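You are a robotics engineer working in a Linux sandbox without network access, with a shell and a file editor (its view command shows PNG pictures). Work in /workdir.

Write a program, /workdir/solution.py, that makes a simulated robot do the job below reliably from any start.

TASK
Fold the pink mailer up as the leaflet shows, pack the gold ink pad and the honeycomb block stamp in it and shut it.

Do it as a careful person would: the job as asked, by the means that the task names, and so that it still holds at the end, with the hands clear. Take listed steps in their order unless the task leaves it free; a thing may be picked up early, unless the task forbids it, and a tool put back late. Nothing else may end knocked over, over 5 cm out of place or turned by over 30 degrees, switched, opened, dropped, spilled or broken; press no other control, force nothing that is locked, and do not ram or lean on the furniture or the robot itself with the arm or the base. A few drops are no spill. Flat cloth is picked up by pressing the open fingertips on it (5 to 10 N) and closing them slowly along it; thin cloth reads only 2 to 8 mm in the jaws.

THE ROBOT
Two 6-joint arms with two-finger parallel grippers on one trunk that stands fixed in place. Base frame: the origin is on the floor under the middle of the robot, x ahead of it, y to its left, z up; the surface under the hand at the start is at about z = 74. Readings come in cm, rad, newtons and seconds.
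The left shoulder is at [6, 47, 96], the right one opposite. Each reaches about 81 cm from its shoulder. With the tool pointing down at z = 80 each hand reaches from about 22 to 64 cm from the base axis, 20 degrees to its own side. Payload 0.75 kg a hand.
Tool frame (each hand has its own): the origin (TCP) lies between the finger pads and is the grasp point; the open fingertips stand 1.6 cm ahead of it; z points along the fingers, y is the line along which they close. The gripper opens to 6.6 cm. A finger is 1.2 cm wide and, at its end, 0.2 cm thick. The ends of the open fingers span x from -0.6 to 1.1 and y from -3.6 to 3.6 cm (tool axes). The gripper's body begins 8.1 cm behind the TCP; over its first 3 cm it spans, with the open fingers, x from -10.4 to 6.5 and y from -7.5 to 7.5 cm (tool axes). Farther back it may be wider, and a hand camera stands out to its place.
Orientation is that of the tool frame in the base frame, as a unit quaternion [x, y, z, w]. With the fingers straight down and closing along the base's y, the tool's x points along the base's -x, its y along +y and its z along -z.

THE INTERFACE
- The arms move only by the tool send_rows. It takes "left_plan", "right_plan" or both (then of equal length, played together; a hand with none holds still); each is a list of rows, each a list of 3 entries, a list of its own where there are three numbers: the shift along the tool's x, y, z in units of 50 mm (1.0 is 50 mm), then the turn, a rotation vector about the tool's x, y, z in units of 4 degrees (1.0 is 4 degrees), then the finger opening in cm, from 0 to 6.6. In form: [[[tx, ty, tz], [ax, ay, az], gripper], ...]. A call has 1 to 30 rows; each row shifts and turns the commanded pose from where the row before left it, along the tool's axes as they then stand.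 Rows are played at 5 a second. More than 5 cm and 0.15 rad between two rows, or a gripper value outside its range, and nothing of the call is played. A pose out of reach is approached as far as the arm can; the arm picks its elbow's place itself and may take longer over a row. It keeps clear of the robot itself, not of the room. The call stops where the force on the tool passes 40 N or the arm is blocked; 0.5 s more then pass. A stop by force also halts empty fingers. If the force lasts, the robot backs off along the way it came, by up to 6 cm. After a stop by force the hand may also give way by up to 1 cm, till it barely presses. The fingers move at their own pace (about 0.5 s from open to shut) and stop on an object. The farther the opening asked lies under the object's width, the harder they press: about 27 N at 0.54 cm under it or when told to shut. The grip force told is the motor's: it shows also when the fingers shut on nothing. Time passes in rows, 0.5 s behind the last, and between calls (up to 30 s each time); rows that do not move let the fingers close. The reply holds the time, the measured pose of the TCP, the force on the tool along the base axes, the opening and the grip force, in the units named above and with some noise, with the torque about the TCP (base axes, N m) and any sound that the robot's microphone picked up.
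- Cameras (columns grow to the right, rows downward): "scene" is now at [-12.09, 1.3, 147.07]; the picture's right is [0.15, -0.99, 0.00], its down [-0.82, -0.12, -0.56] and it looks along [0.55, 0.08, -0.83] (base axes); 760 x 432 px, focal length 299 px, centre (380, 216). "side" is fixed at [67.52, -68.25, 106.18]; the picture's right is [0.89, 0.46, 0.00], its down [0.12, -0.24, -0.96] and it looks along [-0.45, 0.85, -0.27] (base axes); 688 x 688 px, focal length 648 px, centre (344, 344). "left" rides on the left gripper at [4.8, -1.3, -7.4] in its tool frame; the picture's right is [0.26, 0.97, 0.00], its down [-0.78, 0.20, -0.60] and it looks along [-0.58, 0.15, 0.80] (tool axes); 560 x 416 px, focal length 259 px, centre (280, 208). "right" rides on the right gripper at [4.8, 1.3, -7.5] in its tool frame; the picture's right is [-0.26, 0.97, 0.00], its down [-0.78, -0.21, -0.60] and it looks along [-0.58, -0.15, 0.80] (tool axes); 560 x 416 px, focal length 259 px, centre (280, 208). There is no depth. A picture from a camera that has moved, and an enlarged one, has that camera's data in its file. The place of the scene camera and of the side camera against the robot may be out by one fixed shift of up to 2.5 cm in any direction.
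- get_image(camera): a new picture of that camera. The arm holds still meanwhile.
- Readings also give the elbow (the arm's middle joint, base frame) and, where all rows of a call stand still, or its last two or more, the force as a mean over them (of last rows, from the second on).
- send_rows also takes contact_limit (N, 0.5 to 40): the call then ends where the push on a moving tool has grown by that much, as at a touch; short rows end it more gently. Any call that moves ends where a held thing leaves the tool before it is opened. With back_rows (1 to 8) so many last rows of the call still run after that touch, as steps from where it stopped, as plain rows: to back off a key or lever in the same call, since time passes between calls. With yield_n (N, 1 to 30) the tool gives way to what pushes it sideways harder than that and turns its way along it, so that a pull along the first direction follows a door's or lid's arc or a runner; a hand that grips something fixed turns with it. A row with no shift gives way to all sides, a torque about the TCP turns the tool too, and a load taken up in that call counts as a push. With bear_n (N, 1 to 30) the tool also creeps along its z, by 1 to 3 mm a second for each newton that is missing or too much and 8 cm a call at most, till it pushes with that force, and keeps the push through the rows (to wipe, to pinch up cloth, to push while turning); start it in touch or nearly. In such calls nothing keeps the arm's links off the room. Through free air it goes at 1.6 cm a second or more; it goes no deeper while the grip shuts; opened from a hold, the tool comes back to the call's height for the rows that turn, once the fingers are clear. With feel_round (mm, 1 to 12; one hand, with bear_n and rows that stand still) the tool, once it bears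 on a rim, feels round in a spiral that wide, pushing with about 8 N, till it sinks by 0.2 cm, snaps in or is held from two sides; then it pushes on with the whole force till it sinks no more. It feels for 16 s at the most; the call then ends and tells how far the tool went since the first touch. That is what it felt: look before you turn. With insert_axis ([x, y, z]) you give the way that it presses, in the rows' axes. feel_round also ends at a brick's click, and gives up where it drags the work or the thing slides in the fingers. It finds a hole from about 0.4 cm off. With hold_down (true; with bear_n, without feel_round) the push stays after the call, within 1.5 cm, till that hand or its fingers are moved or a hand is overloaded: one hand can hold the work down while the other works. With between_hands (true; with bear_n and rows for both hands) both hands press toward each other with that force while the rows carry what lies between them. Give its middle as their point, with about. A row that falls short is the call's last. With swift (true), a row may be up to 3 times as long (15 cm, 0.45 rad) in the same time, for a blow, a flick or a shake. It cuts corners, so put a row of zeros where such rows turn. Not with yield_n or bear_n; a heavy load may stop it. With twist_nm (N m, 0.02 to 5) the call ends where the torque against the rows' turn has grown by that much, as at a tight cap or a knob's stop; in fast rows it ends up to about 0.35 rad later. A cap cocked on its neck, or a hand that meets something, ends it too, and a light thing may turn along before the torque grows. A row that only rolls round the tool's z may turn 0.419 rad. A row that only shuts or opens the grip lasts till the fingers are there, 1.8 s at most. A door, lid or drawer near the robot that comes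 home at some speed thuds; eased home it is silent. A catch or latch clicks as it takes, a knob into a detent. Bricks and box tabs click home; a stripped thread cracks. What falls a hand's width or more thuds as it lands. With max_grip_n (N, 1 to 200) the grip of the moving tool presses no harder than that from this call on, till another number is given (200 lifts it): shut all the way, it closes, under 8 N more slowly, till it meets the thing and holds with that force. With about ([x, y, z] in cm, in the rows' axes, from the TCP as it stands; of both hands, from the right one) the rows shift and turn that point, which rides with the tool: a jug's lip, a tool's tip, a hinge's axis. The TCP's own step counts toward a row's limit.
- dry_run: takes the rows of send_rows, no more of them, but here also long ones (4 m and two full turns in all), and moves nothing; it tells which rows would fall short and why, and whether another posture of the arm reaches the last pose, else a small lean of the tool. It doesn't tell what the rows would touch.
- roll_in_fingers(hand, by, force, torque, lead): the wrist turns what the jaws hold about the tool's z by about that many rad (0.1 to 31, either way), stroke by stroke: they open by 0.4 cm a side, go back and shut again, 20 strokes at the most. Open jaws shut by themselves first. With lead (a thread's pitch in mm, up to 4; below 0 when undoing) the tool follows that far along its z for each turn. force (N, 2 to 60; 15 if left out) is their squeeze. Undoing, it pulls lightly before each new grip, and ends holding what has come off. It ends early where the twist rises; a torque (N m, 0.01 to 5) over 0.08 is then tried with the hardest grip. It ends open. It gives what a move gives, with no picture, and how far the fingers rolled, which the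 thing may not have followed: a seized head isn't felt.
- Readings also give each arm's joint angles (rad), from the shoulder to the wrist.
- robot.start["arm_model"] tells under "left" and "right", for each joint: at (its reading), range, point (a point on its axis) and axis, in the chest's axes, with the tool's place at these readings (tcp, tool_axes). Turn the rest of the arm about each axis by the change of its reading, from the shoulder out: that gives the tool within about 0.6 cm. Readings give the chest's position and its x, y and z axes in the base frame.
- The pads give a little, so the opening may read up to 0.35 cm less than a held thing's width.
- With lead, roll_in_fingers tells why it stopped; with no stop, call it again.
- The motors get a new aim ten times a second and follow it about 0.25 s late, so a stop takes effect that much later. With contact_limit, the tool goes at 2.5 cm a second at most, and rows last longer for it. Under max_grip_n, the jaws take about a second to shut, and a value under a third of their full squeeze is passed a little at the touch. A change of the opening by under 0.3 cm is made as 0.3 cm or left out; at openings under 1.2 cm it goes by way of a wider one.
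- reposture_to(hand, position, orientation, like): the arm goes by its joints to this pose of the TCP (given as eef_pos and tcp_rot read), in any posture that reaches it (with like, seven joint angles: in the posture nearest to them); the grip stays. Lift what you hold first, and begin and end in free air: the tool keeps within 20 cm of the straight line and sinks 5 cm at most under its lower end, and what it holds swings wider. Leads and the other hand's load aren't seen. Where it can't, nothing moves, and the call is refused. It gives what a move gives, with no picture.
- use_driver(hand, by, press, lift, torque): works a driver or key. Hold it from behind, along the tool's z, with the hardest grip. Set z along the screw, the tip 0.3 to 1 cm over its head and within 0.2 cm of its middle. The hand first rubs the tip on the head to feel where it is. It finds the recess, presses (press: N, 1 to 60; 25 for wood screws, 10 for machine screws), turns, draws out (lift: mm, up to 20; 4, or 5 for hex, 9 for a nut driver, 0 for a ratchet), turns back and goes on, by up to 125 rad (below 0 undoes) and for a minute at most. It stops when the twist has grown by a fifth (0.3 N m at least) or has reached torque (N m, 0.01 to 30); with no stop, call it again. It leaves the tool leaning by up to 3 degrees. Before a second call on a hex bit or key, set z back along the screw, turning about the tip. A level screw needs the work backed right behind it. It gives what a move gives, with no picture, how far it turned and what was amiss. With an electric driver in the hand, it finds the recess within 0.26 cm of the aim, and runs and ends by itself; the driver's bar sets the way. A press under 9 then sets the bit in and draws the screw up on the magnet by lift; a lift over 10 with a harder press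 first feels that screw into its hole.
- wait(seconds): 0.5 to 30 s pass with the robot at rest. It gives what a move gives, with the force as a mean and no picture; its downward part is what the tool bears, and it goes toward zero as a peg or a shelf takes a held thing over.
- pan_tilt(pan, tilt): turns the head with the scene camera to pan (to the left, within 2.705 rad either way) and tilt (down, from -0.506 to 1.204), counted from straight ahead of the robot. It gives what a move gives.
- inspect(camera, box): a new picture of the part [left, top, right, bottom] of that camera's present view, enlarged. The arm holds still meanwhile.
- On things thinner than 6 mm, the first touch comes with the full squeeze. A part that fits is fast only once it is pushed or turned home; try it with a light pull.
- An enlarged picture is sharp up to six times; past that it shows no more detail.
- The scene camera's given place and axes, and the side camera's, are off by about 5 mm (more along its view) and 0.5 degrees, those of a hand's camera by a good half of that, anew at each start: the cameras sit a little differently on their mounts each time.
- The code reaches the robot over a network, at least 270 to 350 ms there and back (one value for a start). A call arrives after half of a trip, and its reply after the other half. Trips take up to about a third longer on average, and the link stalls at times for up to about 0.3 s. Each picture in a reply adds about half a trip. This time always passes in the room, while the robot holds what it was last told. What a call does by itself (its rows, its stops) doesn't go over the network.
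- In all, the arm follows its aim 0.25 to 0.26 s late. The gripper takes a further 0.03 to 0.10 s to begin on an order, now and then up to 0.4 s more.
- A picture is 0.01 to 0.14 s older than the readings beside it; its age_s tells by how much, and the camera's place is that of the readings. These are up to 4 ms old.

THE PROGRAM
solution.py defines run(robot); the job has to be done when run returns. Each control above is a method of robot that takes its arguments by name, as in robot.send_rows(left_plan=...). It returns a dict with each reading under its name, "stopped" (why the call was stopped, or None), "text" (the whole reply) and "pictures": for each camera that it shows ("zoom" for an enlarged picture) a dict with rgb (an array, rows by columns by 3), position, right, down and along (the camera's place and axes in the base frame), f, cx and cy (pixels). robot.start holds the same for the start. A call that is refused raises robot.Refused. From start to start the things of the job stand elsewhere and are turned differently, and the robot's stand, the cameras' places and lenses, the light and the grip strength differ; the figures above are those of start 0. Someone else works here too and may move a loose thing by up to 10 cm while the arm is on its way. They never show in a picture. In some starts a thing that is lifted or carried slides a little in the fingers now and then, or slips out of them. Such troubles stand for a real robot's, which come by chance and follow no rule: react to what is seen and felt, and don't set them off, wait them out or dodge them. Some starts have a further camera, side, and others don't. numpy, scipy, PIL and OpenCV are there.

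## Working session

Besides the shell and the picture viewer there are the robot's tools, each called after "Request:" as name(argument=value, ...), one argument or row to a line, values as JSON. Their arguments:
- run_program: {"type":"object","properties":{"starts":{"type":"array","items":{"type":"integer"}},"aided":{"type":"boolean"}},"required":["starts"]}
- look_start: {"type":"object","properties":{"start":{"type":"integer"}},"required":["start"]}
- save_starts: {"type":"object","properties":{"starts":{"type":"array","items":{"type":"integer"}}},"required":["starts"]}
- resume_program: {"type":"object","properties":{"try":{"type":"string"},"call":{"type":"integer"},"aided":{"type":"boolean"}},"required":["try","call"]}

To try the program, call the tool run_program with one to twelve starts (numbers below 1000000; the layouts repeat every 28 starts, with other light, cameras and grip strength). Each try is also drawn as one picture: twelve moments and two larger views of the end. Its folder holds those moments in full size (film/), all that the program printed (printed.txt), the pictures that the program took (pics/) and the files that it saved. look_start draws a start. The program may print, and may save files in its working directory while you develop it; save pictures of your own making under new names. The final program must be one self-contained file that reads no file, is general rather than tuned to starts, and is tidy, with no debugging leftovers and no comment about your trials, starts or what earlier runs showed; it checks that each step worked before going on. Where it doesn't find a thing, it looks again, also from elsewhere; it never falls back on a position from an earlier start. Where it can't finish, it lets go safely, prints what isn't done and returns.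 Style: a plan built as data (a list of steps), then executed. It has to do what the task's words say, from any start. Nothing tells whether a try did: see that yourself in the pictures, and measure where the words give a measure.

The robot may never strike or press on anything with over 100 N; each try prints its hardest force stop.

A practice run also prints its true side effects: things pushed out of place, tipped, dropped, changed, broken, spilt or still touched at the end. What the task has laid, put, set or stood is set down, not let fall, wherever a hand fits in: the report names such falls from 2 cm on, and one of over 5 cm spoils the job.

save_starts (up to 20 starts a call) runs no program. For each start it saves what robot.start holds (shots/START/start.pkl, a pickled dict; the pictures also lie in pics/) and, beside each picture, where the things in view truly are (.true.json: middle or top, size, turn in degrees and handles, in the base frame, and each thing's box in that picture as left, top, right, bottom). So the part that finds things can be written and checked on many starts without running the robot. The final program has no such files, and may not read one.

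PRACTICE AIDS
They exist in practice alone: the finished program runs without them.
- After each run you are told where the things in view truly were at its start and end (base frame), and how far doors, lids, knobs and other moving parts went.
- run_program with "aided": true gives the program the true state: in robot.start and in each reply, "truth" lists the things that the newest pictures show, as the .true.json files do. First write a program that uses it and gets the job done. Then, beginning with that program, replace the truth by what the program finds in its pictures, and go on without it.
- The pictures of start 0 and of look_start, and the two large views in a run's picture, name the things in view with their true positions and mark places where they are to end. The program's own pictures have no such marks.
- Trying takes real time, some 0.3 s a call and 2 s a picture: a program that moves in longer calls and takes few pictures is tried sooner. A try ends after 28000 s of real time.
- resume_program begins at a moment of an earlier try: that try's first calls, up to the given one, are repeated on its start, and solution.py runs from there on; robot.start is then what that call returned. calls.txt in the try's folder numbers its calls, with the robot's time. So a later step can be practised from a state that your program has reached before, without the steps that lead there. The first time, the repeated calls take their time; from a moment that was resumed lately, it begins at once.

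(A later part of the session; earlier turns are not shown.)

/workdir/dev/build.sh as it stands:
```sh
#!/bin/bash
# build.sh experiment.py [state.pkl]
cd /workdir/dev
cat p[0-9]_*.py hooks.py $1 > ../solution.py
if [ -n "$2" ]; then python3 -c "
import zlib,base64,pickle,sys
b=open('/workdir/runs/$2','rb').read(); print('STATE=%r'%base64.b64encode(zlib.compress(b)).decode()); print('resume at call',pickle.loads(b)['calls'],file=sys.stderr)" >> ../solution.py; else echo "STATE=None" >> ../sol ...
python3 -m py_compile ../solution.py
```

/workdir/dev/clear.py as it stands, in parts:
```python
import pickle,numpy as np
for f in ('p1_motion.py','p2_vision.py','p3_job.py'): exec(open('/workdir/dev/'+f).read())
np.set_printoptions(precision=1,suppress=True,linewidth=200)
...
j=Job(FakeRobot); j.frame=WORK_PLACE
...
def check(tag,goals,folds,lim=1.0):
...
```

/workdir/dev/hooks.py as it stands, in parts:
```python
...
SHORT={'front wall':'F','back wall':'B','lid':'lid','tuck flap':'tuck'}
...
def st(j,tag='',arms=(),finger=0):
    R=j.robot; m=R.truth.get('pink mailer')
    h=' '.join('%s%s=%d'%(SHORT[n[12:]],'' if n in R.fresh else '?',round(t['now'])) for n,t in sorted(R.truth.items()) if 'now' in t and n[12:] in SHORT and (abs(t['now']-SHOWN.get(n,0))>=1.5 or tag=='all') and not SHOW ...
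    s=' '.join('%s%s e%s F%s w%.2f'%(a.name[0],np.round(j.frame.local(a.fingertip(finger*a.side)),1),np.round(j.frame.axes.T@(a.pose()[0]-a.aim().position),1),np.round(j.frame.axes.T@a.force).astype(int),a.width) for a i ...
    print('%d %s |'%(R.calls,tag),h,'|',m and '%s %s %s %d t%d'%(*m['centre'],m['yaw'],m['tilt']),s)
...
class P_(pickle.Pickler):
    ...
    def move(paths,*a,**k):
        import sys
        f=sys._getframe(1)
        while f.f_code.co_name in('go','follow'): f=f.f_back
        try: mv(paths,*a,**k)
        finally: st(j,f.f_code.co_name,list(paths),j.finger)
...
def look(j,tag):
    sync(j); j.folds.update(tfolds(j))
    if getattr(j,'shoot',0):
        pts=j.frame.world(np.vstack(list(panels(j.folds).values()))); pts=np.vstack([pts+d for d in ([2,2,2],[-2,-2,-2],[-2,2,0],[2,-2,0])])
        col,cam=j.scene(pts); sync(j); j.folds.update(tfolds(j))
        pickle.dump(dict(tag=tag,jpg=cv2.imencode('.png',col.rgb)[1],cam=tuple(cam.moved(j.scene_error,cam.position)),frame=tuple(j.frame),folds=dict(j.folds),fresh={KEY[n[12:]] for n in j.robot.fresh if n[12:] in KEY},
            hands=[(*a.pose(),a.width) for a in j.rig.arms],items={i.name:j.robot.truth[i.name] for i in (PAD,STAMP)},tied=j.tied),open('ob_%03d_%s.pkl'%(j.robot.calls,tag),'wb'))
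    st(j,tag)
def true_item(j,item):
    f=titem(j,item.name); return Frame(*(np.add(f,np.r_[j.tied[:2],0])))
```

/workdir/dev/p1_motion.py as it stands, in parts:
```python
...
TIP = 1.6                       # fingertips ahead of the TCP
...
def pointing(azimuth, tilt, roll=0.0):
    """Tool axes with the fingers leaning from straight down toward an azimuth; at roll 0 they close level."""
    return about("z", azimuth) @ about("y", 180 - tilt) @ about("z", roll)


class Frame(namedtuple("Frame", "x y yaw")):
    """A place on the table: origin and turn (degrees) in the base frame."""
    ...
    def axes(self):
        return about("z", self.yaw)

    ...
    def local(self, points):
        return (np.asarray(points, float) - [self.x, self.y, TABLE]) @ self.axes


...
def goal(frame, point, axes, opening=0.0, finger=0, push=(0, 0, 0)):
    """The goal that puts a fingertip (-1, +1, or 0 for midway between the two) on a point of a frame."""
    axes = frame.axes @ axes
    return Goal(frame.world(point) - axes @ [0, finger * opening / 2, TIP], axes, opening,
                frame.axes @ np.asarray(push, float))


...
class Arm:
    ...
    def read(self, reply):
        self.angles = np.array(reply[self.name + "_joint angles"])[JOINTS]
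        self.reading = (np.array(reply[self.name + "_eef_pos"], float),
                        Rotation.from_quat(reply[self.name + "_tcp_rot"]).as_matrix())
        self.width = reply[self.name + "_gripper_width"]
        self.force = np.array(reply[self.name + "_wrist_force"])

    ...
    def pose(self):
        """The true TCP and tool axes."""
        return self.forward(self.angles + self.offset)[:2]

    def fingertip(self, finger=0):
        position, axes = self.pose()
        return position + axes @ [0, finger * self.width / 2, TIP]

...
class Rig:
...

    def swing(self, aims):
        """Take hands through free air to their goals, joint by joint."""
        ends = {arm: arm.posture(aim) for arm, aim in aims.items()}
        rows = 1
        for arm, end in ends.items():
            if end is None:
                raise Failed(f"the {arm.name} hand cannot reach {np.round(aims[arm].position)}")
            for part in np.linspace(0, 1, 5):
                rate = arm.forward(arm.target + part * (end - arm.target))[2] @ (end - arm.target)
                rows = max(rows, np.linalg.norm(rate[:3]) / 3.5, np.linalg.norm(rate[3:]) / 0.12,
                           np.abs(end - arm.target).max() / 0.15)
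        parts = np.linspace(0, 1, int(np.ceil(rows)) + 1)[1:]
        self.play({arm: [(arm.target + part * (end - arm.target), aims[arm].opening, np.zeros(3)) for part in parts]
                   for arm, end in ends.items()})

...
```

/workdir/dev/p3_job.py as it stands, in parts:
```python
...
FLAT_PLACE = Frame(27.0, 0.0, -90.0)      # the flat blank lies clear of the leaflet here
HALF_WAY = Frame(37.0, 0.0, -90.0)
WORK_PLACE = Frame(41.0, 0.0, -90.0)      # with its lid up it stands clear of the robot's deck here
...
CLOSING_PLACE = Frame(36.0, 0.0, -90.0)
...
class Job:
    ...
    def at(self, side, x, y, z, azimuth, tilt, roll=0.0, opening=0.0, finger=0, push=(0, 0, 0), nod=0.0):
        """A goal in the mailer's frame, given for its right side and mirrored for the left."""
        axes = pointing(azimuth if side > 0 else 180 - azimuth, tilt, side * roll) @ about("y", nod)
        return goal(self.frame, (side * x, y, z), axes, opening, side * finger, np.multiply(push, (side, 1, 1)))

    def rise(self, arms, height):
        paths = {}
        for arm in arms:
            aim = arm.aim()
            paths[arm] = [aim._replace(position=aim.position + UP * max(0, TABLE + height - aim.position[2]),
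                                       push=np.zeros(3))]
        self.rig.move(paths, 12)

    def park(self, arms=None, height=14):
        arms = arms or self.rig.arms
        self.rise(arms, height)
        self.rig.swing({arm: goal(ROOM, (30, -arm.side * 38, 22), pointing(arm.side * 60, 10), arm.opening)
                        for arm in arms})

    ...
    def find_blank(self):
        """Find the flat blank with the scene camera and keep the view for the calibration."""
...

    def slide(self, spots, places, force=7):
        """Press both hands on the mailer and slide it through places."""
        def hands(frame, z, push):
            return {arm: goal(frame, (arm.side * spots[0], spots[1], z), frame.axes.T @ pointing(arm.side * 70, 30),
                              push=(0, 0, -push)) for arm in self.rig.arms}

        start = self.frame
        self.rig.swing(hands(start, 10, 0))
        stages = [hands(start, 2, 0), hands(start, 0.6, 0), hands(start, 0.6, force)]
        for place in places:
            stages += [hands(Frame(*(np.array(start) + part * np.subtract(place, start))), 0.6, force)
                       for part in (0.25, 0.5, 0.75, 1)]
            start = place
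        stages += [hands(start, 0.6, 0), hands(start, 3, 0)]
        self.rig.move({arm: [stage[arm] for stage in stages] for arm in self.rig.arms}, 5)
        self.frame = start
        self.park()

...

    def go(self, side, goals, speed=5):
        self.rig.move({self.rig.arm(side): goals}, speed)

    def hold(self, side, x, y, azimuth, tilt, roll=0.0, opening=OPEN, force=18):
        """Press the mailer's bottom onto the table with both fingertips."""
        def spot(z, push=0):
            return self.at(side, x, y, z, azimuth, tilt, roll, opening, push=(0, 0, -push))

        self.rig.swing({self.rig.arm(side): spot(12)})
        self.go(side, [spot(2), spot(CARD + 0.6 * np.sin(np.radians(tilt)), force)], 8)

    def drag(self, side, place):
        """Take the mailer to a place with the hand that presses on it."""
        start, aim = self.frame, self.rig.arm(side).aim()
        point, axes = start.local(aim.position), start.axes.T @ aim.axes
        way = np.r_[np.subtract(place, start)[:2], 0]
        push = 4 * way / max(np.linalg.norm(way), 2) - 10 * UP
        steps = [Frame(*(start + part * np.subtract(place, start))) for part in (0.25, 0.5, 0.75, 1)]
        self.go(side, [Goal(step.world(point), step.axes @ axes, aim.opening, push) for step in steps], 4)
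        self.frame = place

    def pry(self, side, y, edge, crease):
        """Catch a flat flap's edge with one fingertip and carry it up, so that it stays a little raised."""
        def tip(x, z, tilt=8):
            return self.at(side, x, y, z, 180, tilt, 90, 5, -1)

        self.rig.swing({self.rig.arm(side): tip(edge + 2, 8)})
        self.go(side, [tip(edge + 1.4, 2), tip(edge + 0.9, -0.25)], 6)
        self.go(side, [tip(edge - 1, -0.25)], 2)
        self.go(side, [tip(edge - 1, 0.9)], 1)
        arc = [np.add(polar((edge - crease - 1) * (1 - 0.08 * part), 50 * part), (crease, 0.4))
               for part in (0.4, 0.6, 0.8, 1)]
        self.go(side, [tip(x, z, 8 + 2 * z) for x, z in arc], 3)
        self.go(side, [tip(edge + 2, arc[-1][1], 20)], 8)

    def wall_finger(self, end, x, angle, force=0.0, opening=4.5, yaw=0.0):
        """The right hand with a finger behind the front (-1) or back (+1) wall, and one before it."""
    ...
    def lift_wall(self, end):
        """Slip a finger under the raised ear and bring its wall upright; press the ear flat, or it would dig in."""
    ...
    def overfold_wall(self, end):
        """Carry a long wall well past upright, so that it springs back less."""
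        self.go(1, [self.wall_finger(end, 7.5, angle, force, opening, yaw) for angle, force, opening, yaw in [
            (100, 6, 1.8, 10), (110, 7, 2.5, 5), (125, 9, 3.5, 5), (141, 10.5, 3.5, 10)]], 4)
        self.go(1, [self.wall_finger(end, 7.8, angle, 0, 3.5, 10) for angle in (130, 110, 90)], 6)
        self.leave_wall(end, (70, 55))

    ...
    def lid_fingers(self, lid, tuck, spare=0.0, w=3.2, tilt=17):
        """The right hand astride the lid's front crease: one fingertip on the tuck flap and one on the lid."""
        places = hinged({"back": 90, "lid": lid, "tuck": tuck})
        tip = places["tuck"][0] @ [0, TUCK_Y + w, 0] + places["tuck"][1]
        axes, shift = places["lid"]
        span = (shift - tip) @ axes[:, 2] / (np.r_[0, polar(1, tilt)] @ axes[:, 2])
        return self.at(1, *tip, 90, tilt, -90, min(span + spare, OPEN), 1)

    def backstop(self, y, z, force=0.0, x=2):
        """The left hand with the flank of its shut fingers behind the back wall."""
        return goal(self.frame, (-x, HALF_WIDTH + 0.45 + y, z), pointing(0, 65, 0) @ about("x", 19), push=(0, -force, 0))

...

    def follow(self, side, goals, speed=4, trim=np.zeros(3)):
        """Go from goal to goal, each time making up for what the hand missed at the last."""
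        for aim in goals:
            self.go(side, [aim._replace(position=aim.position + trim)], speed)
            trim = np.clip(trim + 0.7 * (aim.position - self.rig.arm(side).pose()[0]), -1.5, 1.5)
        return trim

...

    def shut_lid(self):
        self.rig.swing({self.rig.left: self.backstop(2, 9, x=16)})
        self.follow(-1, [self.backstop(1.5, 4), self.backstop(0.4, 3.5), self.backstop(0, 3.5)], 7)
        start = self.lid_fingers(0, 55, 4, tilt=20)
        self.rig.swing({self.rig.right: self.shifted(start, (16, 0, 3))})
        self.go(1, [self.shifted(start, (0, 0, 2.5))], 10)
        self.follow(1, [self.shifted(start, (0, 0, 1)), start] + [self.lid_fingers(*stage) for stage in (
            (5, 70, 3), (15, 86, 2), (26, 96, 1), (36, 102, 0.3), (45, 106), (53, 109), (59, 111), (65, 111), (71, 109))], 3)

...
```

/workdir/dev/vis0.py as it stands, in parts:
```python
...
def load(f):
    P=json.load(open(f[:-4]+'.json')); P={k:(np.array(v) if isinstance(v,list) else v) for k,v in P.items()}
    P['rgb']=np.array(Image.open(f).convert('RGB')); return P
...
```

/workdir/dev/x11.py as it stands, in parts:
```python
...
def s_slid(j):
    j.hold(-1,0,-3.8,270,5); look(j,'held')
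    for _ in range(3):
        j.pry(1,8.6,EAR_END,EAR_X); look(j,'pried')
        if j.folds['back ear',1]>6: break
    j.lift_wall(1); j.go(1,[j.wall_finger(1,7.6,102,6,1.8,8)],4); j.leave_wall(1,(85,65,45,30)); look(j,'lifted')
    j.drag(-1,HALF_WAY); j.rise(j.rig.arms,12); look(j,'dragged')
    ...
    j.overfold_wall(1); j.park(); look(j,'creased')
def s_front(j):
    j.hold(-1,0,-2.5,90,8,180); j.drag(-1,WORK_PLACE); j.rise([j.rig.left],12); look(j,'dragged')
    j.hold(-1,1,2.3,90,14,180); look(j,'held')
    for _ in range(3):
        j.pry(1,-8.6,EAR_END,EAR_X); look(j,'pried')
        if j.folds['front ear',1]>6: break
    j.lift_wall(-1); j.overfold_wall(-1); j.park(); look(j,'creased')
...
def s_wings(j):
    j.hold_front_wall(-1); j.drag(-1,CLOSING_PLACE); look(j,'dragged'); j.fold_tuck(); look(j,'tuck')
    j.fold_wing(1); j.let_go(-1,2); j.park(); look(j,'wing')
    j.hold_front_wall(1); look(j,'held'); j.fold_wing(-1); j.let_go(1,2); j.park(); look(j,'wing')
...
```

Request:
run_program(
  starts=[3],
  aided=true,
)

```text
start 3: the program ran to its end; ended at 387 s after 244 calls; force stops 1, the hardest at 40 N; side effects: parcel is still touched; picture: runs/049_start3/film.png
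truly, at the start (base frame, cm): pink mailer middle [29.5, 0.7, 74.1], turned -120.0 degrees; gold ink pad middle [39.5, 32.0, 74.9], turned 152.0 degrees; pink mailer inside top [29.8, 0.5, 74.3], turned -120.0 degrees; honeycomb block stamp middle [36.8, -35.5, 74.9], turned -96.0 degrees; pink mailer right lid wing middle [39.8, -17.2, 74.1], turned to 0.0 degrees (shut 90.0, open 0.0); pink mailer right back ear middle [31.4, -13.8, 74.1], turned to 0.0 degrees (shut 90.0, open 0.0); pink mailer lid middle [44.9, -8.1, 74.1], turned to -0.0 degrees (shut 90.0, open 0.0); pink mailer left front ear middle [27.6, 15.2, 74.1], turned to -0.0 degrees (shut 90.0, open 0.0); pink mailer left outer wall middle [35.6, 11.5, 74.1], turned to -0.0 degrees (shut 90.0, open 0.0); pink mailer left wall top middle [37.3, 14.4, 74.1], turned to 0.0 degrees (shut 90.0, open 0.0); pink mailer back wall middle [37.3, -3.7, 74.1], turned to -0.0 degrees (shut 90.0, open 0.0); pink mailer left inner wall middle [39.0, 17.3, 74.1], turned to 0.0 degrees (shut 90.0, open 0.0); pink mailer tuck flap middle [52.2, -12.3, 74.1], turned to -0.0 degrees (shut 90.0, open 0.0); pink mailer right outer wall middle [23.3, -10.1, 74.1], turned to -0.0 degrees (shut 90.0, open 0.0); pink mailer right wall top middle [21.7, -13.0, 74.1], turned to 0.0 degrees (shut 90.0, open 0.0); pink mailer right inner wall middle [20.0, -15.9, 74.1], turned to 0.0 degrees (shut 90.0, open 0.0)
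truly, at the end (base frame, cm): pink mailer middle [40.4, -0.4, 74.1], turned -91.0 degrees; gold ink pad middle [36.3, 36.6, 74.9], turned 90.0 degrees; pink mailer inside top [40.8, -0.4, 74.3], turned -91.0 degrees; honeycomb block stamp middle [36.8, -35.5, 74.9], turned -96.0 degrees; pink mailer right back ear middle [47.7, -12.0, 76.6], turned to 18.3 degrees (shut 90.0, open 0.0); pink mailer front wall middle [33.7, -0.2, 77.1], turned to 75.5 degrees (shut 90.0, open 0.0); pink mailer right lid wing middle [55.4, -11.2, 81.5], turned to -5.8 degrees (shut 90.0, open 0.0); pink mailer back wall middle [48.6, -0.6, 76.1], turned to 39.6 degrees (shut 90.0, open 0.0); pink mailer left outer wall middle [40.7, 12.0, 74.2], turned to 0.0 degrees (shut 90.0, open 0.0); pink mailer left front ear middle [33.8, 11.4, 76.9], turned to -5.1 degrees (shut 90.0, open 0.0); pink mailer right wall top middle [40.0, -16.2, 74.2], turned to 1.0 degrees (shut 90.0, open 0.0); pink mailer right outer wall middle [40.1, -12.8, 74.2], turned to 0.0 degrees (shut 90.0, open 0.0); pink mailer right inner wall middle [39.9, -19.5, 74.2], turned to 0.5 degrees (shut 90.0, open 0.0); pink mailer left back ear middle [48.8, 11.0, 76.0], turned to 0.0 degrees (shut 90.0, open 0.0); pink mailer left wall top middle [40.7, 15.4, 74.2], turned to -0.0 degrees (shut 90.0, open 0.0); pink mailer right front ear middle [33.6, -11.8, 77.0], turned to 2.7 degrees (shut 90.0, open 0.0)
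truly, parts that move: pink mailer right lid wing turns from 90 (shut) to 0 (open) degrees: 0 at the start, -23.2 to 1 on the way, -5.8 at the end; pink mailer right back ear turns from 90 (shut) to 0 (open) degrees: 0 at the start, 0 to 44.8 on the way, 18.3 at the end; pink mailer lid turns from 90 (shut) to 0 (open) degrees: -0 at the start, -1.1 to 0.2 on the way, -0.7 at the end; pink mailer left front ear turns from 90 (shut) to 0 (open) degrees: -0 at the start, -17.9 to 0.7 on the way, -5.1 at the end; pink mailer left outer wall turns from 90 (shut) to 0 (open) degrees: -0 at the start, -0 to 0.8 on the way, 0 at the end; pink mailer left wall top turns from 90 (shut) to 0 (open) degrees: 0 at the start, 0 to 0 on the way, -0 at the end; pink mailer back wall turns from 90 (shut) to 0 (open) degrees: -0 at the start, -0 to 102.8 on the way, 39.6 at the end; pink mailer left inner wall turns from 90 (shut) to 0 (open) degrees: 0 at the start, 0 to 0 on the way, 0 at the end
89 start |  | 29.5 0.7 74.1 -120 t0 
123 square |  | 27.7 0.9 74.1 -96 t0 
SAVED flat call 123
128 held |  | 27.7 0.9 74.1 -96 t0 
141 pried | Rbe=15 | 27.8 0.9 74.1 -95 t0 
158 lifted | B=45 Rbe=10 Rwing=-5 | 27.8 0.7 74.1 -95 t0 
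163 dragged | B=39 | 36.2 -0.8 74.1 -91 t0 
SAVED slid call 163
167 hold |  | 36.2 -0.8 74.2 -91 t0 l[-7.  -8.6  1.1] e[0.  0.9 0.4] F[-5 -3 34] w3.00
168 held |  | 36.2 -0.8 74.2 -91 t0 
172 s_back | B=35 Rbe=19 | 36.8 0.3 74.2 -85 t0 r[ 7.8 11.9  5. ] e[1.9 2.6 0.7] F[11 -2  6] w4.56
174 s_back | B=94 F=2 Rbe=37 | 36.9 0.4 74.4 -85 t2 r[8.  5.4 4.5] e[ 0.8  0.7 -0.1] F[-1 10 -4] w2.54
176 overfold_wall | F=0 Rbe=31 | 35.9 -0.5 74.2 -91 t0 r[9.9 3.2 3.5] e[2.1 2.7 0.3] F[ 9  7 10] w3.70
178 overfold_wall | B=71 F=6 Rbe=38 | 36.3 0.1 74.8 -88 t6 r[8.9 5.1 4.8] e[0.8 0.9 0.2] F[ 6 -4  2] w3.55
180 leave_wall | F=0 Rbe=19 | 36.3 0.0 74.2 -88 t0 r[15.9  6.6  5.1] e[-0.1 -0.2 -0. ] F[-2  5 -5] w4.63
182 rise |  | 35.8 0.5 74.2 -89 t0 l[-7.2 -9.2 12.6] e[-0.2  0.4 -0.3] F[-1 -1 -5] w3.00 r[16.   6.8 13. ] e[-0. -0. -0.] F[-1 -1 -5] w4.63
185 creased |  | 35.8 0.5 74.2 -89 t0 
SAVED back call 185
194 dragged | B=40 | 40.4 -0.8 74.1 -89 t0 
199 held |  | 40.4 -0.8 74.1 -89 t0 
212 pried | Rfe=15 | 40.6 -0.8 74.1 -90 t0 
235 creased | F?=76 Lfe=-5 Rfe=3 | 40.3 -0.3 74.1 -91 t0 
SAVED front call 235
240 held |  | 40.3 -0.3 74.1 -91 t0 
  [244] stopped in row 6 (right hand): the force on the tool passed its limit at 40 N (the readings are from after the stop); the commanded pose is now the measured one
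FAILED stopped in row 6 (right hand): the force on the tool passed its limit at 40 N (the readings are from after the stop); the commanded pose is now the measured one [('experiment', 1098), ('s_ears', 1071), ('fold_ear', 731), ('go', 643), ('move', 230), ('play', 204)]
```

```bash
cd /workdir/dev; python3 - <<'E'
s=open('p3_job.py').read()
def cut(s,a,b,new):
    i=s.index(a); k=s.index(b,i) if b else len(s); return s[:i]+new+s[k:]
s=cut(s,"    def follow(","    def shut_lid(","")
s=cut(s,"    def slide(","    def hold(",'''    def go(self, side, goals, speed=5):
        self.rig.move({self.rig.arm(side): goals}, speed)

    def shifted(self, aim, shift):
        return aim._replace(position=aim.position + self.frame.axes @ np.asarray(shift, float))

    def square_blank(self):
        """Press both hands on the flat blank and slide it square in front of the robot."""
        def hands(z, push=0):
            return {arm: goal(self.frame, (arm.side * 12, 9, z), self.frame.axes.T @ pointing(arm.side * 70, 30),
                              push=(0, 0, -push)) for arm in self.rig.arms}

        self.rig.swing(hands(10))
        self.rig.move({arm: [hands(2)[arm], hands(0.6)[arm], hands(0.6, 7)[arm]] for arm in self.rig.arms})
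        self.drag(self.rig.arms, [self.frame._replace(x=min(self.frame.x, FLAT_PLACE.x + 2)), FLAT_PLACE], False)
        self.rise(self.rig.arms, 5)
        self.park()
        self.find_blank()

''')
s=cut(s,"    def drag(","    def pry(",'''    def drag(self, arms, places, turning=True):
        """Take the mailer through places with the hands that press on it."""
        start, steps = self.frame, []
        for place in places:
            last = steps[-1] if steps else start
            count = int(np.linalg.norm(np.subtract(place, last) * (1, 1, 0.2)) / 3) + 1
            steps += [Frame(*step) for step in np.linspace(last, place, count + 1)[1:]]
        paths = {}
        for arm in arms:
            aim = arm.aim()
            tip = start.local(np.r_[arm.fingertip()[:2], (aim.position + TIP * aim.axes[:, 2])[2]])
            paths[arm] = [goal(step, tip, (start if turning else step).axes.T @ aim.axes, aim.opening,
                               push=start.axes.T @ aim.push) for step in steps + steps[-1:] * 2]
        self.rig.follow(paths, 5)
        self.frame = places[-1]

''')
s=s.replace("self.follow(-1, [self.backstop(1.5, 4), self.backstop(0.4, 3.5), self.backstop(0, 3.5)], 7)","self.rig.follow({self.rig.left: [self.backstop(1.5, 4), self.backstop(0.6, 3.5), self.backstop(0.2, 3.5)]}, 7)")
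s=s.replace("""        self.follow(1, [self.shifted(start, (0, 0, 1)), start] + [self.lid_fingers(*stage) for stage in (
            (5, 70, 3), (15, 86, 2), (26, 96, 1), (36, 102, 0.3), (45, 106), (53, 109), (59, 111), (65, 111), (71, 109))], 3)""",
"""        self.rig.follow({self.rig.right: [self.shifted(start, (0, 0, 1)), start] + [self.lid_fingers(*stage) for stage in (
            (5, 70, 3), (15, 86, 2), (26, 96, 1), (36, 102, 0.3), (45, 106), (53, 109), (59, 111), (65, 111), (71, 109))]}, 3)""")
open('p3_job.py','w').write(s)
s=open('p1_motion.py').read()
s=s.replace('''    def swing(self, aims):''','''    def follow(self, paths, speed):
        """Like move, but goal by goal, each time making up for what a hand missed at the last."""
        trims = {arm: np.zeros(3) for arm in paths}
        for aims in zip(*paths.values()):
            self.move({arm: [aim._replace(position=aim.position + trims[arm])] for arm, aim in zip(paths, aims)}, speed)
            for arm, aim in zip(paths, aims):
                miss = (aim.position - arm.pose()[0]) * [1, 1, aim.push[2] > -5]
                trims[arm] = np.clip(trims[arm] + 0.7 * miss, -1.5, 1.5)

    def swing(self, aims):''')
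open('p1_motion.py','w').write(s)
s=open('x11.py').read()
s=cut(s,"    j.lift_wall(1); j.go(","def s_front(",'''    j.lift_wall(1); j.go(1,[j.wall_finger(1,7.5,102,6,1.8,8),j.wall_finger(1,7.5,72,2,3.5,5)],4); look(j,'lifted')
def s_back(j):
    j.drag(j.rig.arms,[HALF_WAY]); look(j,'dragged'); j.go(1,[j.wall_finger(1,7.5,55)]); j.rise([j.rig.left],12); look(j,'loose')
    j.hold(-1,7,-9.6,180,48,0,3,24); look(j,'held')
    j.go(1,[j.wall_finger(1,7.2,a,f,o,y) for a,f,o,y in ((65,2,4.5,0),(80,4,3.5,0),(90,5,2.5,5))],4)
    j.overfold_wall(1); j.park(); look(j,'creased')
''')
s=s.replace("j.drag(-1,WORK_PLACE)","j.drag([j.rig.left],[WORK_PLACE])").replace("j.drag(-1,CLOSING_PLACE)","j.drag([j.rig.left],[CLOSING_PLACE])")
open('x11.py','w').write(s)
s=open('hooks.py').read()
s=s.replace("    st(j,tag)\ndef true_item","    st(j,tag+'['+','.join(SHORT[n[12:]] for n in j.robot.truth if n[12:] in ('back wall','front wall') and n not in j.robot.fresh)+']')\ndef true_item")
open('hooks.py','w').write(s)
E
./build.sh x11.py; grep -c . ../solution.py; python3 - <<'E'
import pickle,glob
for f in sorted(glob.glob('/workdir/runs/049_start3/ob_*.pkl'))[-6:]:
    d=pickle.load(open(f,'rb')); print(f[-22:],len(d['fresh']),[k for k in d['folds'] if k not in d['fresh']])
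E
```

```text
929
rt3/ob_185_creased.pkl 12 ['back', 'front', 'lid', 'tuck']
rt3/ob_194_dragged.pkl 12 ['tuck', ('inner', -1), ('wing', 1), ('inner', 1)]
start3/ob_199_held.pkl 12 ['tuck', ('wing', 1), ('top', 1), ('inner', 1)]
tart3/ob_212_pried.pkl 12 ['tuck', ('wing', -1), ('inner', -1), ('wing', 1)]
rt3/ob_235_creased.pkl 11 ['back', 'front', 'lid', 'tuck', ('wing', -1)]
start3/ob_240_held.pkl 12 ['tuck', ('wing', -1), ('wing', 1), ('inner', 1)]
```

Request:
run_program(
  starts=[3],
  aided=true,
)

```text
start 3: the program ran to its end; ended at 299 s after 206 calls; force stops 0; side effects: none; picture: runs/050_start3/film.png
truly, at the start (base frame, cm): pink mailer middle [29.5, 0.7, 74.1], turned -120.0 degrees; gold ink pad middle [39.5, 32.0, 74.9], turned 152.0 degrees; pink mailer inside top [29.8, 0.5, 74.3], turned -120.0 degrees; honeycomb block stamp middle [36.8, -35.5, 74.9], turned -96.0 degrees; pink mailer right lid wing middle [39.8, -17.2, 74.1], turned to 0.0 degrees (shut 90.0, open 0.0); pink mailer right back ear middle [31.4, -13.8, 74.1], turned to 0.0 degrees (shut 90.0, open 0.0); pink mailer lid middle [44.9, -8.1, 74.1], turned to -0.0 degrees (shut 90.0, open 0.0); pink mailer left front ear middle [27.6, 15.2, 74.1], turned to -0.0 degrees (shut 90.0, open 0.0); pink mailer left outer wall middle [35.6, 11.5, 74.1], turned to -0.0 degrees (shut 90.0, open 0.0); pink mailer left wall top middle [37.3, 14.4, 74.1], turned to 0.0 degrees (shut 90.0, open 0.0); pink mailer back wall middle [37.3, -3.7, 74.1], turned to -0.0 degrees (shut 90.0, open 0.0); pink mailer left inner wall middle [39.0, 17.3, 74.1], turned to 0.0 degrees (shut 90.0, open 0.0); pink mailer tuck flap middle [52.2, -12.3, 74.1], turned to -0.0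 degrees (shut 90.0, open 0.0); pink mailer right outer wall middle [23.3, -10.1, 74.1], turned to -0.0 degrees (shut 90.0, open 0.0); pink mailer right wall top middle [21.7, -13.0, 74.1], turned to 0.0 degrees (shut 90.0, open 0.0); pink mailer right inner wall middle [20.0, -15.9, 74.1], turned to 0.0 degrees (shut 90.0, open 0.0)
truly, at the end (base frame, cm): pink mailer middle [32.7, 1.8, 74.1], turned -105.0 degrees; gold ink pad middle [36.1, 36.6, 74.9], turned 90.0 degrees; pink mailer inside top [33.1, 1.7, 74.3], turned -105.0 degrees; honeycomb block stamp middle [36.8, -35.5, 74.9], turned -96.0 degrees; pink mailer left inner wall middle [37.7, 20.3, 74.2], turned to 0.1 degrees (shut 90.0, open 0.0); pink mailer right inner wall middle [27.7, -16.6, 74.2], turned to 0.0 degrees (shut 90.0, open 0.0); pink mailer left wall top middle [36.8, 17.1, 74.2], turned to 0.1 degrees (shut 90.0, open 0.0); pink mailer left front ear middle [27.2, 15.3, 74.2], turned to 0.9 degrees (shut 90.0, open 0.0); pink mailer right lid wing middle [43.8, -12.0, 82.7], turned to -8.2 degrees (shut 90.0, open 0.0); pink mailer left outer wall middle [35.9, 13.8, 74.2], turned to 0.4 degrees (shut 90.0, open 0.0); pink mailer right wall top middle [28.6, -13.4, 74.2], turned to 0.3 degrees (shut 90.0, open 0.0); pink mailer right back ear middle [37.0, -11.3, 76.6], turned to 9.3 degrees (shut 90.0, open 0.0); pink mailer right outer wall middle [29.4, -10.1, 74.2], turned to 0.0 degrees (shut 90.0, open 0.0); pink mailer left back ear middle [43.3, 11.0, 76.3], turned to 0.0 degrees (shut 90.0, open 0.0); pink mailer left lid wing middle [49.0, 8.3, 82.9], turned to 0.1 degrees (shut 90.0, open 0.0); napkin middle [58.0, 56.1, 76.7], its own corners [[47.9, 66.7, 78.5], [51.7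, 53.0, 74.0], [67.2, 46.6, 74.8], [73.1, 54.7, 75.5]], 23% lying open
truly, parts that move: pink mailer right lid wing turns from 90 (shut) to 0 (open) degrees: 0 at the start, -30.3 to 0.1 on the way, -8.2 at the end; pink mailer right back ear turns from 90 (shut) to 0 (open) degrees: 0 at the start, -0.1 to 44.3 on the way, 9.3 at the end; pink mailer lid turns from 90 (shut) to 0 (open) degrees: -0 at the start, -2.9 to 2.8 on the way, 0.3 at the end; pink mailer left front ear turns from 90 (shut) to 0 (open) degrees: -0 at the start, -0 to 0.9 on the way, 0.9 at the end; pink mailer left outer wall turns from 90 (shut) to 0 (open) degrees: -0 at the start, -0 to 0.7 on the way, 0.4 at the end; pink mailer left wall top turns from 90 (shut) to 0 (open) degrees: 0 at the start, 0 to 0.1 on the way, 0.1 at the end; pink mailer back wall turns from 90 (shut) to 0 (open) degrees: -0 at the start, -0 to 103.3 on the way, 47.4 at the end; pink mailer left inner wall turns from 90 (shut) to 0 (open) degrees: 0 at the start, 0 to 0.1 on the way, 0.1 at the end
89 start[B] |  | 29.5 0.7 74.1 -120 t0 
135 square[B,F] |  | 27.4 0.6 74.1 -94 t0 
SAVED flat call 135
140 held[] |  | 27.4 0.6 74.1 -94 t0 
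153 pried[] | Rbe=9 | 27.4 0.6 74.1 -93 t0 
168 lifted[] | B=76 Rbe=6 Rwing=-6 | 27.4 0.5 74.1 -93 t0 
SAVED slid call 168
170 drag | B=66 Rwing=-2 | 27.9 -0.1 74.1 -93 t0 l[ 0.5 -3.4  0.6] e[ 0.6 -1.8  0.2] F[-13 -12  26] w6.48 r[7.6 8.2 5.4] e[ 0.2 -0.1  0.4] F[ 4 -3  3] w3.48
172 drag | lid=2 Rwing=-1 | 30.2 -0.8 74.1 -90 t0 l[ 1.1 -0.9  0.6] e[ 1.5 -2.9  0.2] F[ -9 -15  25] w6.55 r[ 7.4 10.9  5.2] e[0.2 0.1 0.5] F[ 4 -4  3] w3.48
174 drag |  | 32.4 -0.7 74.1 -89 t0 l[1.  1.5 0.5] e[ 2.  -3.   0.2] F[ -5 -14  24] w6.60 r[ 7.1 13.2  4.9] e[ 0.1 -0.1  0.4] F[ 3 -4  4] w3.48
176 drag | B=63 | 34.7 -0.5 74.1 -88 t0 l[0.5 3.8 0.5] e[ 2.  -3.1  0.2] F[ -4 -13  24] w6.60 r[ 7.2 15.8  4.8] e[ 0.1 -0.1  0.2] F[ 5 -6  3] w3.48
178 drag |  | 34.7 -0.5 74.1 -88 t0 l[0.5 3.9 0.5] e[ 2.  -3.   0.1] F[ -6 -14  23] w6.60 r[ 7.3 15.8  4.7] e[ 0.3 -0.1  0.1] F[ 3 -3 -1] w3.48
180 drag |  | 34.8 -0.5 74.1 -88 t0 l[0.5 3.9 0.5] e[ 2.  -3.   0.1] F[ -4 -13  23] w6.60 r[ 7.1 15.9  5. ] e[ 0.2 -0.   0.2] F[ 3 -3 -1] w3.48
181 dragged[] |  | 34.8 -0.5 74.1 -88 t0 
183 s_back | Rbe=16 Rwing=-4 | 34.8 -0.5 74.1 -88 t0 r[6.9 7.1 5. ] e[ 0.4  0.3 -0.1] F[-3  8 -5] w4.63
185 rise | B=48 lid=0 Rbe=9 | 33.5 2.0 74.2 -101 t0 l[-2.4  0.3  9.7] e[-0.4  0.6 -0.7] F[ 0  1 -3] w6.60
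186 loose[] |  | 33.5 2.0 74.2 -101 t0 
190 hold |  | 33.5 2.0 74.2 -101 t0 l[-6.7 -9.3  1.1] e[0.3 0.2 0.3] F[-3 -7 36] w3.05
191 held[] |  | 33.5 2.0 74.2 -101 t0 
193 s_back | B=85 F=4 | 33.5 2.0 74.6 -101 t4 r[7.5 4.9 5. ] e[0.2 0.3 0.4] F[3 0 3] w2.54
195 overfold_wall | B=103 F=0 lid=-3 Rwing=-30 | 32.7 1.4 74.2 -105 t0 r[8.8 2.4 3.4] e[1.  1.9 0.2] F[10  5 11] w3.65
197 overfold_wall | B=75 F=6 lid=1 Rwing=-9 | 32.8 1.5 74.8 -105 t7 r[8.2 4.6 4.9] e[0.1 0.4 0.3] F[ 5 -3  2] w3.53
199 leave_wall | B=47 F=0 | 32.9 1.5 74.2 -105 t0 r[16.   6.8  5.3] e[ 0.  -0.   0.2] F[-3  4 -5] w4.34
201 rise |  | 32.7 1.8 74.1 -105 t0 l[-6.9 -9.5 12.9] e[ 0.   0.1 -0.1] F[ 0 -1 -4] w3.00 r[16.   7.2 13.3] e[-0.   0.4  0.2] F[ 0  0 -4] w4.34
204 creased[B,F] |  | 32.7 1.8 74.1 -105 t0 
STOP at s_back
```

```bash
cd /workdir/dev; ls ../runs/022_start3 ../runs/030_start3 | head -30; cat > c2.py <<'E'
exec(open('clear.py').read())
j.frame=HALF_WAY
for a,f,o,y in [(90,5,2.5,5),(100, 6, 1.8, 10), (110, 7, 2.5, 5), (125, 9, 3.5, 5), (141, 10.5, 3.5, 10)]:
  check('%s'%a,{1:j.wall_finger(1,7.5,a,f,o,y),-1:j.at(-1,7,-9.6,.75,180,48,0,3)},{'back':a},.5)
E
python3 c2.py
```

```text
../runs/022_start3:
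calls.txt
film
film.png
log.pkl
pics
printed.txt
solution.py
st_back.pkl
st_slid.pkl
st_walls.pkl

../runs/030_start3:
calls.txt
film
film.png
log.pkl
printed.txt
solution.py
st_back.pkl
90 | R q=[  31   41   99   80   46 -127], f-1/back -0.1, f-1/lid -0.1, f-1/back earR -0.0, f-1/wingR -0.1, rail/wingR 0.0, L q=[  48   34  126  121   35 -157], f-1/front 0.0, f+1/front 0.0, hands 18.2
100 | R q=[  31   42   97   75   50 -126], f-1/back -0.1, f-1/lid 0.2, f-1/back earR 0.1, f-1/wingR 0.3, f+1/wingR -0.1, rail/wingR 0.3, L q=[  48   34  126  121   35 -157], f-1/front 0.0, f+1/front 0.0, hands 18.3
110 | R q=[  32   39  103   82   45 -129], f-1/back -0.1, f-1/lid 0.4, f-1/back earR -0.0, f+1/wingR -0.1, rail/wingR 0.3, L q=[  48   34  126  121   35 -157], f-1/front 0.0, f+1/front 0.0, hands 17.3
125 | R q=[  35   37  106   81   41 -127], f-1/back -0.1, f-1/back earR 0.0, f+1/wingR THRU, rail/wingR 0.0, L q=[  48   34  126  121   35 -157], f-1/front 0.0, f+1/front 0.0, hands 16.2
141 | R q=[  36   38  104   72   42 -122], f-1/back -0.1, f-1/back earR 0.2, f+1/lid 0.4, f+1/wingR THRU, L q=[  48   34  126  121   35 -157], f-1/front 0.0, f+1/front 0.0, rail/wingL THRU, hands 15.9
```

```bash
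cd /workdir/runs/022_start3; awk '/def wall_finger/,/def ear_finger|dev hooks/' solution.py | head -60; sed -n '/^def experiment/,$p' solution.py | cut -c1-200 | head -20; grep -n "B=\|B?=" printed.txt | cut -c1-170 | head -40
```

```text
    def wall_finger(self, end, x, angle, force=0.0, opening=4.5, yaw=0.0):
        """The right hand with a finger behind the front (-1) or back (+1) wall, and one before it."""
        y, z = polar(4.4, angle)
        roll = 90 - end * np.interp(angle, (20, 90, 145), (0, 90, 110))
        push = polar(force, angle + 90)
        return self.at(1, x, end * (HALF_WIDTH + y), z + np.interp(angle, (0, 15, 90), (0.15, 0.4, 0.2)),
                       180 + end * yaw, np.interp(angle, (0, 20), (45, 52)), roll, opening, -1,
                       (0, end * push[0], push[1]))

    def lift_wall(self, end):
        """Slip a finger under the raised ear and lift its wall, which then stays half way up."""
        self.rig.swing({self.rig.right: self.wall_finger(end, 17, 40)})
        self.go(1, [self.wall_finger(end, 16.5, 0), self.wall_finger(end, 11, 0)], 7)
        self.go(1, [self.wall_finger(end, 8.2, 0)], 3)
        self.go(1, [self.wall_finger(end, 8.2, angle, 2.5 + 0.055 * angle) for angle in np.linspace(10, 92, 8)], 4)
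        self.go(1, [self.wall_finger(end, 8.8, angle) for angle in (80, 60, 40, 25)]
                + [self.wall_finger(end, 17, 25)], 7)

    def crease_wall(self, end, first):
        """Fold a half raised wall far over. Its ear is pressed flat on the way, or it would dig in."""
        self.rig.swing({self.rig.right: self.wall_finger(end, 17, max(first, 40))})
        self.go(1, [self.wall_finger(end, 16.5, first), self.wall_finger(end, 7.5, first)], 6)
        self.go(1, [self.wall_finger(end, 7.5, angle, force, opening, yaw) for angle, force, opening, yaw in [
            (50, 2, 4.5, 0), (65, 3, 4.5, 0), (80, 4, 4.5, 0), (86, 4, 0.6, 0), (86, 4, 0.6, 26), (100, 6, 0.8, 18),
            (110, 8, 1.5, 8), (120, 9, 3, 0), (130, 10, 4, 0), (140, 10, 4.5, 0), (152, 11, 4.5, 0)]], 4)
        self.go(1, [self.wall_finger(end, 7.8, angle) for angle in (135, 110, 85, 60)]
                + [self.wall_finger(end, 17, 60)], 7)


# ---------------------------------------------------------------- dev hooks
def experiment(j):
    R=j.rig.right; L=j.rig.left; verbose(j,-1)
    j.hold(-1,0,-2.5,270,5); sync(j)
    j.pry(1,8.6,EAR_END,EAR_X,50); sync(j)
    j.lift_wall(1); j.rise([R],8); sync(j)
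    j.drag(-1,HALF_WAY); j.rise([L],12); sync(j); save(j,'slid')
    j.hold(-1,1,-1.5,125,45,180); sync(j)
    j.crease_wall(1,25); j.rise([R],8); sync(j); save(j,'back')
    j.drag(-1,WORK_PLACE); j.rise([L],12); sync(j)
    j.hold(-1,1,2,90,8,180); sync(j)
    j.pry(1,-8.6,EAR_END,EAR_X,50); sync(j)
    j.lift_wall(-1); sync(j)
    j.crease_wall(-1,25)
    j.park(); sync(j); save(j,'walls'); both(j,(0,4,8),20)
STATE='eJzs3Hk8lOv/OH6EJElJG0ULEclOpHlFWSKhkuzbYAYzY8zYFYpUaKNFe0pp0aJFWmbSTjstKpEklZJS2vuO1z0zaqbOOe/z1+fx+x2P8zg8X/d13/e1X9d9Z6RK58+UlJTo+krJ086WCQ6MjIzJc5qaLcNislnheV3B3gwKLUIjKpASSWZiQJoWGEXO+zWeL
10:93 lift_wall | B=81 Rbe=25 Rwing=-7 | ([26.8, 0.9, 74.1], -95.0, 0) r[9.3 6.7 4.4] e[ 1.   0.9 -0.2] F[ 3 10 -3] w4.56
11:95 lift_wall | B=35 Rbe=21 | ([26.8, 0.9, 74.1], -95.0, 0) r[16.9  9.7  2.3] e[-0.1 -0.2  0. ] F[-4  4 -6] w4.49
12:97 rise | B=35 Rbe=21 | ([26.8, 0.9, 74.1], -95.0, 0) r[17.1  9.9  5.1] e[ 0.1 -0.  -0.1] F[-3  4 -6] w4.49
13:99 drag | B=31 Rbe=20 | ([35.9, -1.3, 74.1], -90.0, 0) l[4.7 7.  0.5] e[ 1.2 -0.8  0.1] F[ -6 -11  15] w6.58
14:101 rise | B=31 Rbe=20 | ([36.5, -0.8, 74.2], -91.0, 0) l[ 2.8 -2.   9.6] e[-0.3  0.6 -0.7] F[ 1  1 -4] w6.58
16:105 hold | B=31 Rbe=20 | ([36.6, -0.8, 74.1], -91.0, 0) l[ 1.7 -3.5  0.6] e[ 0.  -0.2 -0.1] F[-10  -6  26] w6.55
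17:109 crease_wall | B=36 Rbe=32 | ([36.6, -0.9, 74.1], -91.0, 0) r[ 8.3 10.5  2.2] e[0.7 0.7 0. ] F[ 6 -6  2] w4.51
18:113 crease_wall | B=133 lid=-10 Rbe=-2 Rwing=-6 | ([36.3, -1.2, 74.1], -93.0, 0) r[8.  3.  3.2] e[0.4 0.9 0.8] F[ 2  6 17] w4.66
19:115 crease_wall | B=69 lid?=-10 Rwing=-6 | ([36.3, -1.3, 74.1], -93.0, 0) r[17.   7.9  3.8] e[ 0.  -0.2 -0.3] F[-3  5 -5] w4.54
20:117 rise | B=69 lid?=-10 Rwing=-6 | ([36.3, -1.3, 74.1], -93.0, 0) r[16.9  7.9  5.6] e[-0.1 -0.2 -0.2] F[-2  5 -5] w4.54
22:119 drag | B=64 lid?=-10 Rwing=-6 | ([40.3, -1.2, 74.1], -93.0, 0) l[1.  0.6 0.6] e[ 0.9 -0.9 -0.1] F[-3 -7 14] w6.58
23:121 rise | B=64 Rwing=-6 | ([40.7, -0.5, 74.1], -93.0, 0) l[ 1.  -2.6 10.3] e[-0.3  0.5 -0.5] F[-1  1 -5] w6.58
24:125 hold | B=64 Rwing=-6 | ([40.7, -0.5, 74.1], -93.0, 0) l[1.9 1.8 0.5] e[-0.4 -0.2  0.1] F[-11  -9  27] w6.48
25:129 pry | B=64 Rwing?=-6 | ([40.7, -0.5, 74.1], -93.0, 0) r[15.1 -8.5  0. ] e[-0.2  0.1  0.3] F[ 5 -4  2] w5.04
26:131 pry | B=64 Rwing?=-6 | ([40.7, -0.5, 74.1], -93.0, 0) r[14.5 -8.4 -0. ] e[0.9 0.2 0.2] F[16 -7 11] w5.16
27:133 pry | B=64 Rfe=4 Rwing?=-6 | ([40.8, -0.5, 74.1], -93.0, 0) r[14.4 -8.4  0.3] e[ 0.9  0.2 -0.6] F[ 5  1 -5] w5.11
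28:135 pry | B=64 Rfe=52 Rwing?=-6 | ([40.8, -0.5, 74.1], -93.0, 0) r[12.5 -8.2  3.6] e[ 0.6  0.4 -0.2] F[ 3  1 -2] w5.06
29:137 pry | B=64 Rfe=23 Rwing?=-6 | ([40.8, -0.5, 74.1], -93.0, 0) r[16.5 -8.6  3.5] e[ 0.  -0.  -0.2] F[-6  4 -3] w5.04
30:141 lift_wall | B=64 Rfe=30 Rwing?=-6 | ([40.8, -0.5, 74.1], -93.0, 0) r[ 10.9 -10.1   0.4] e[-0.1  0.2  0.2] F[ 5 -3  3] w4.56
31:143 lift_wall | B=64 F=2 Rfe=45 Rwing?=-6 | ([40.8, -0.5, 74.1], -93.0, 0) r[ 9.1 -9.8  0. ] e[ 0.8  0.5 -0.1] F[19 -8 13] w4.56
32:145 lift_wall | B=64 F=95 Rfe=24 Rwing?=-6 | ([41.1, -0.4, 74.1], -94.0, 0) r[ 8.1 -5.4  4.7] e[-0.   0.4  0.2] F[  7 -11   3] w4.61
33:147 lift_wall | B=64 F=48 Rfe=24 Rwing?=-6 | ([41.1, -0.5, 74.1], -94.0, 0) r[16.8 -9.9  2.4] e[-0.2 -0.   0.1] F[-3  3 -6] w4.54
34:151 crease_wall | B=64 F=48 Rfe=34 Rwing?=-6 | ([41.1, -0.5, 74.1], -94.0, 0) r[ 7.3 -9.8  2.5] e[-0.2  0.1  0.3] F[ 6 -3  2] w4.56
35:155 crease_wall | B=64 F=146 Lfe=-24 Rfe=-25 Rwing=-5 | ([41.3, -0.5, 74.1], -94.0, 0) r[ 7.3 -1.9  2.7] e[-0.2  0.1  0.4] F[ 11 -12  21] w4.54
36:157 crease_wall | B=64 F=78 Lfe=-13 Rfe=-3 Rwing?=-5 | ([41.3, -0.5, 74.1], -94.0, 0) r[16.9 -8.2  4.4] e[-0.1 -0.2  0.3] F[-4  3 -5] w4.37
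37:159 rise | B=63 F=78 Lfe?=-13 Rfe=-3 Rwing=-5 | ([40.6, 0.2, 74.1], -94.0, 0) l[ 2.2  2.1 11.6] e[-0.   0.4 -0.8] F[11 10 -2] w6.58 r[17.1 -8.  12. ] e[0.1 0.1 0.1] F[
```

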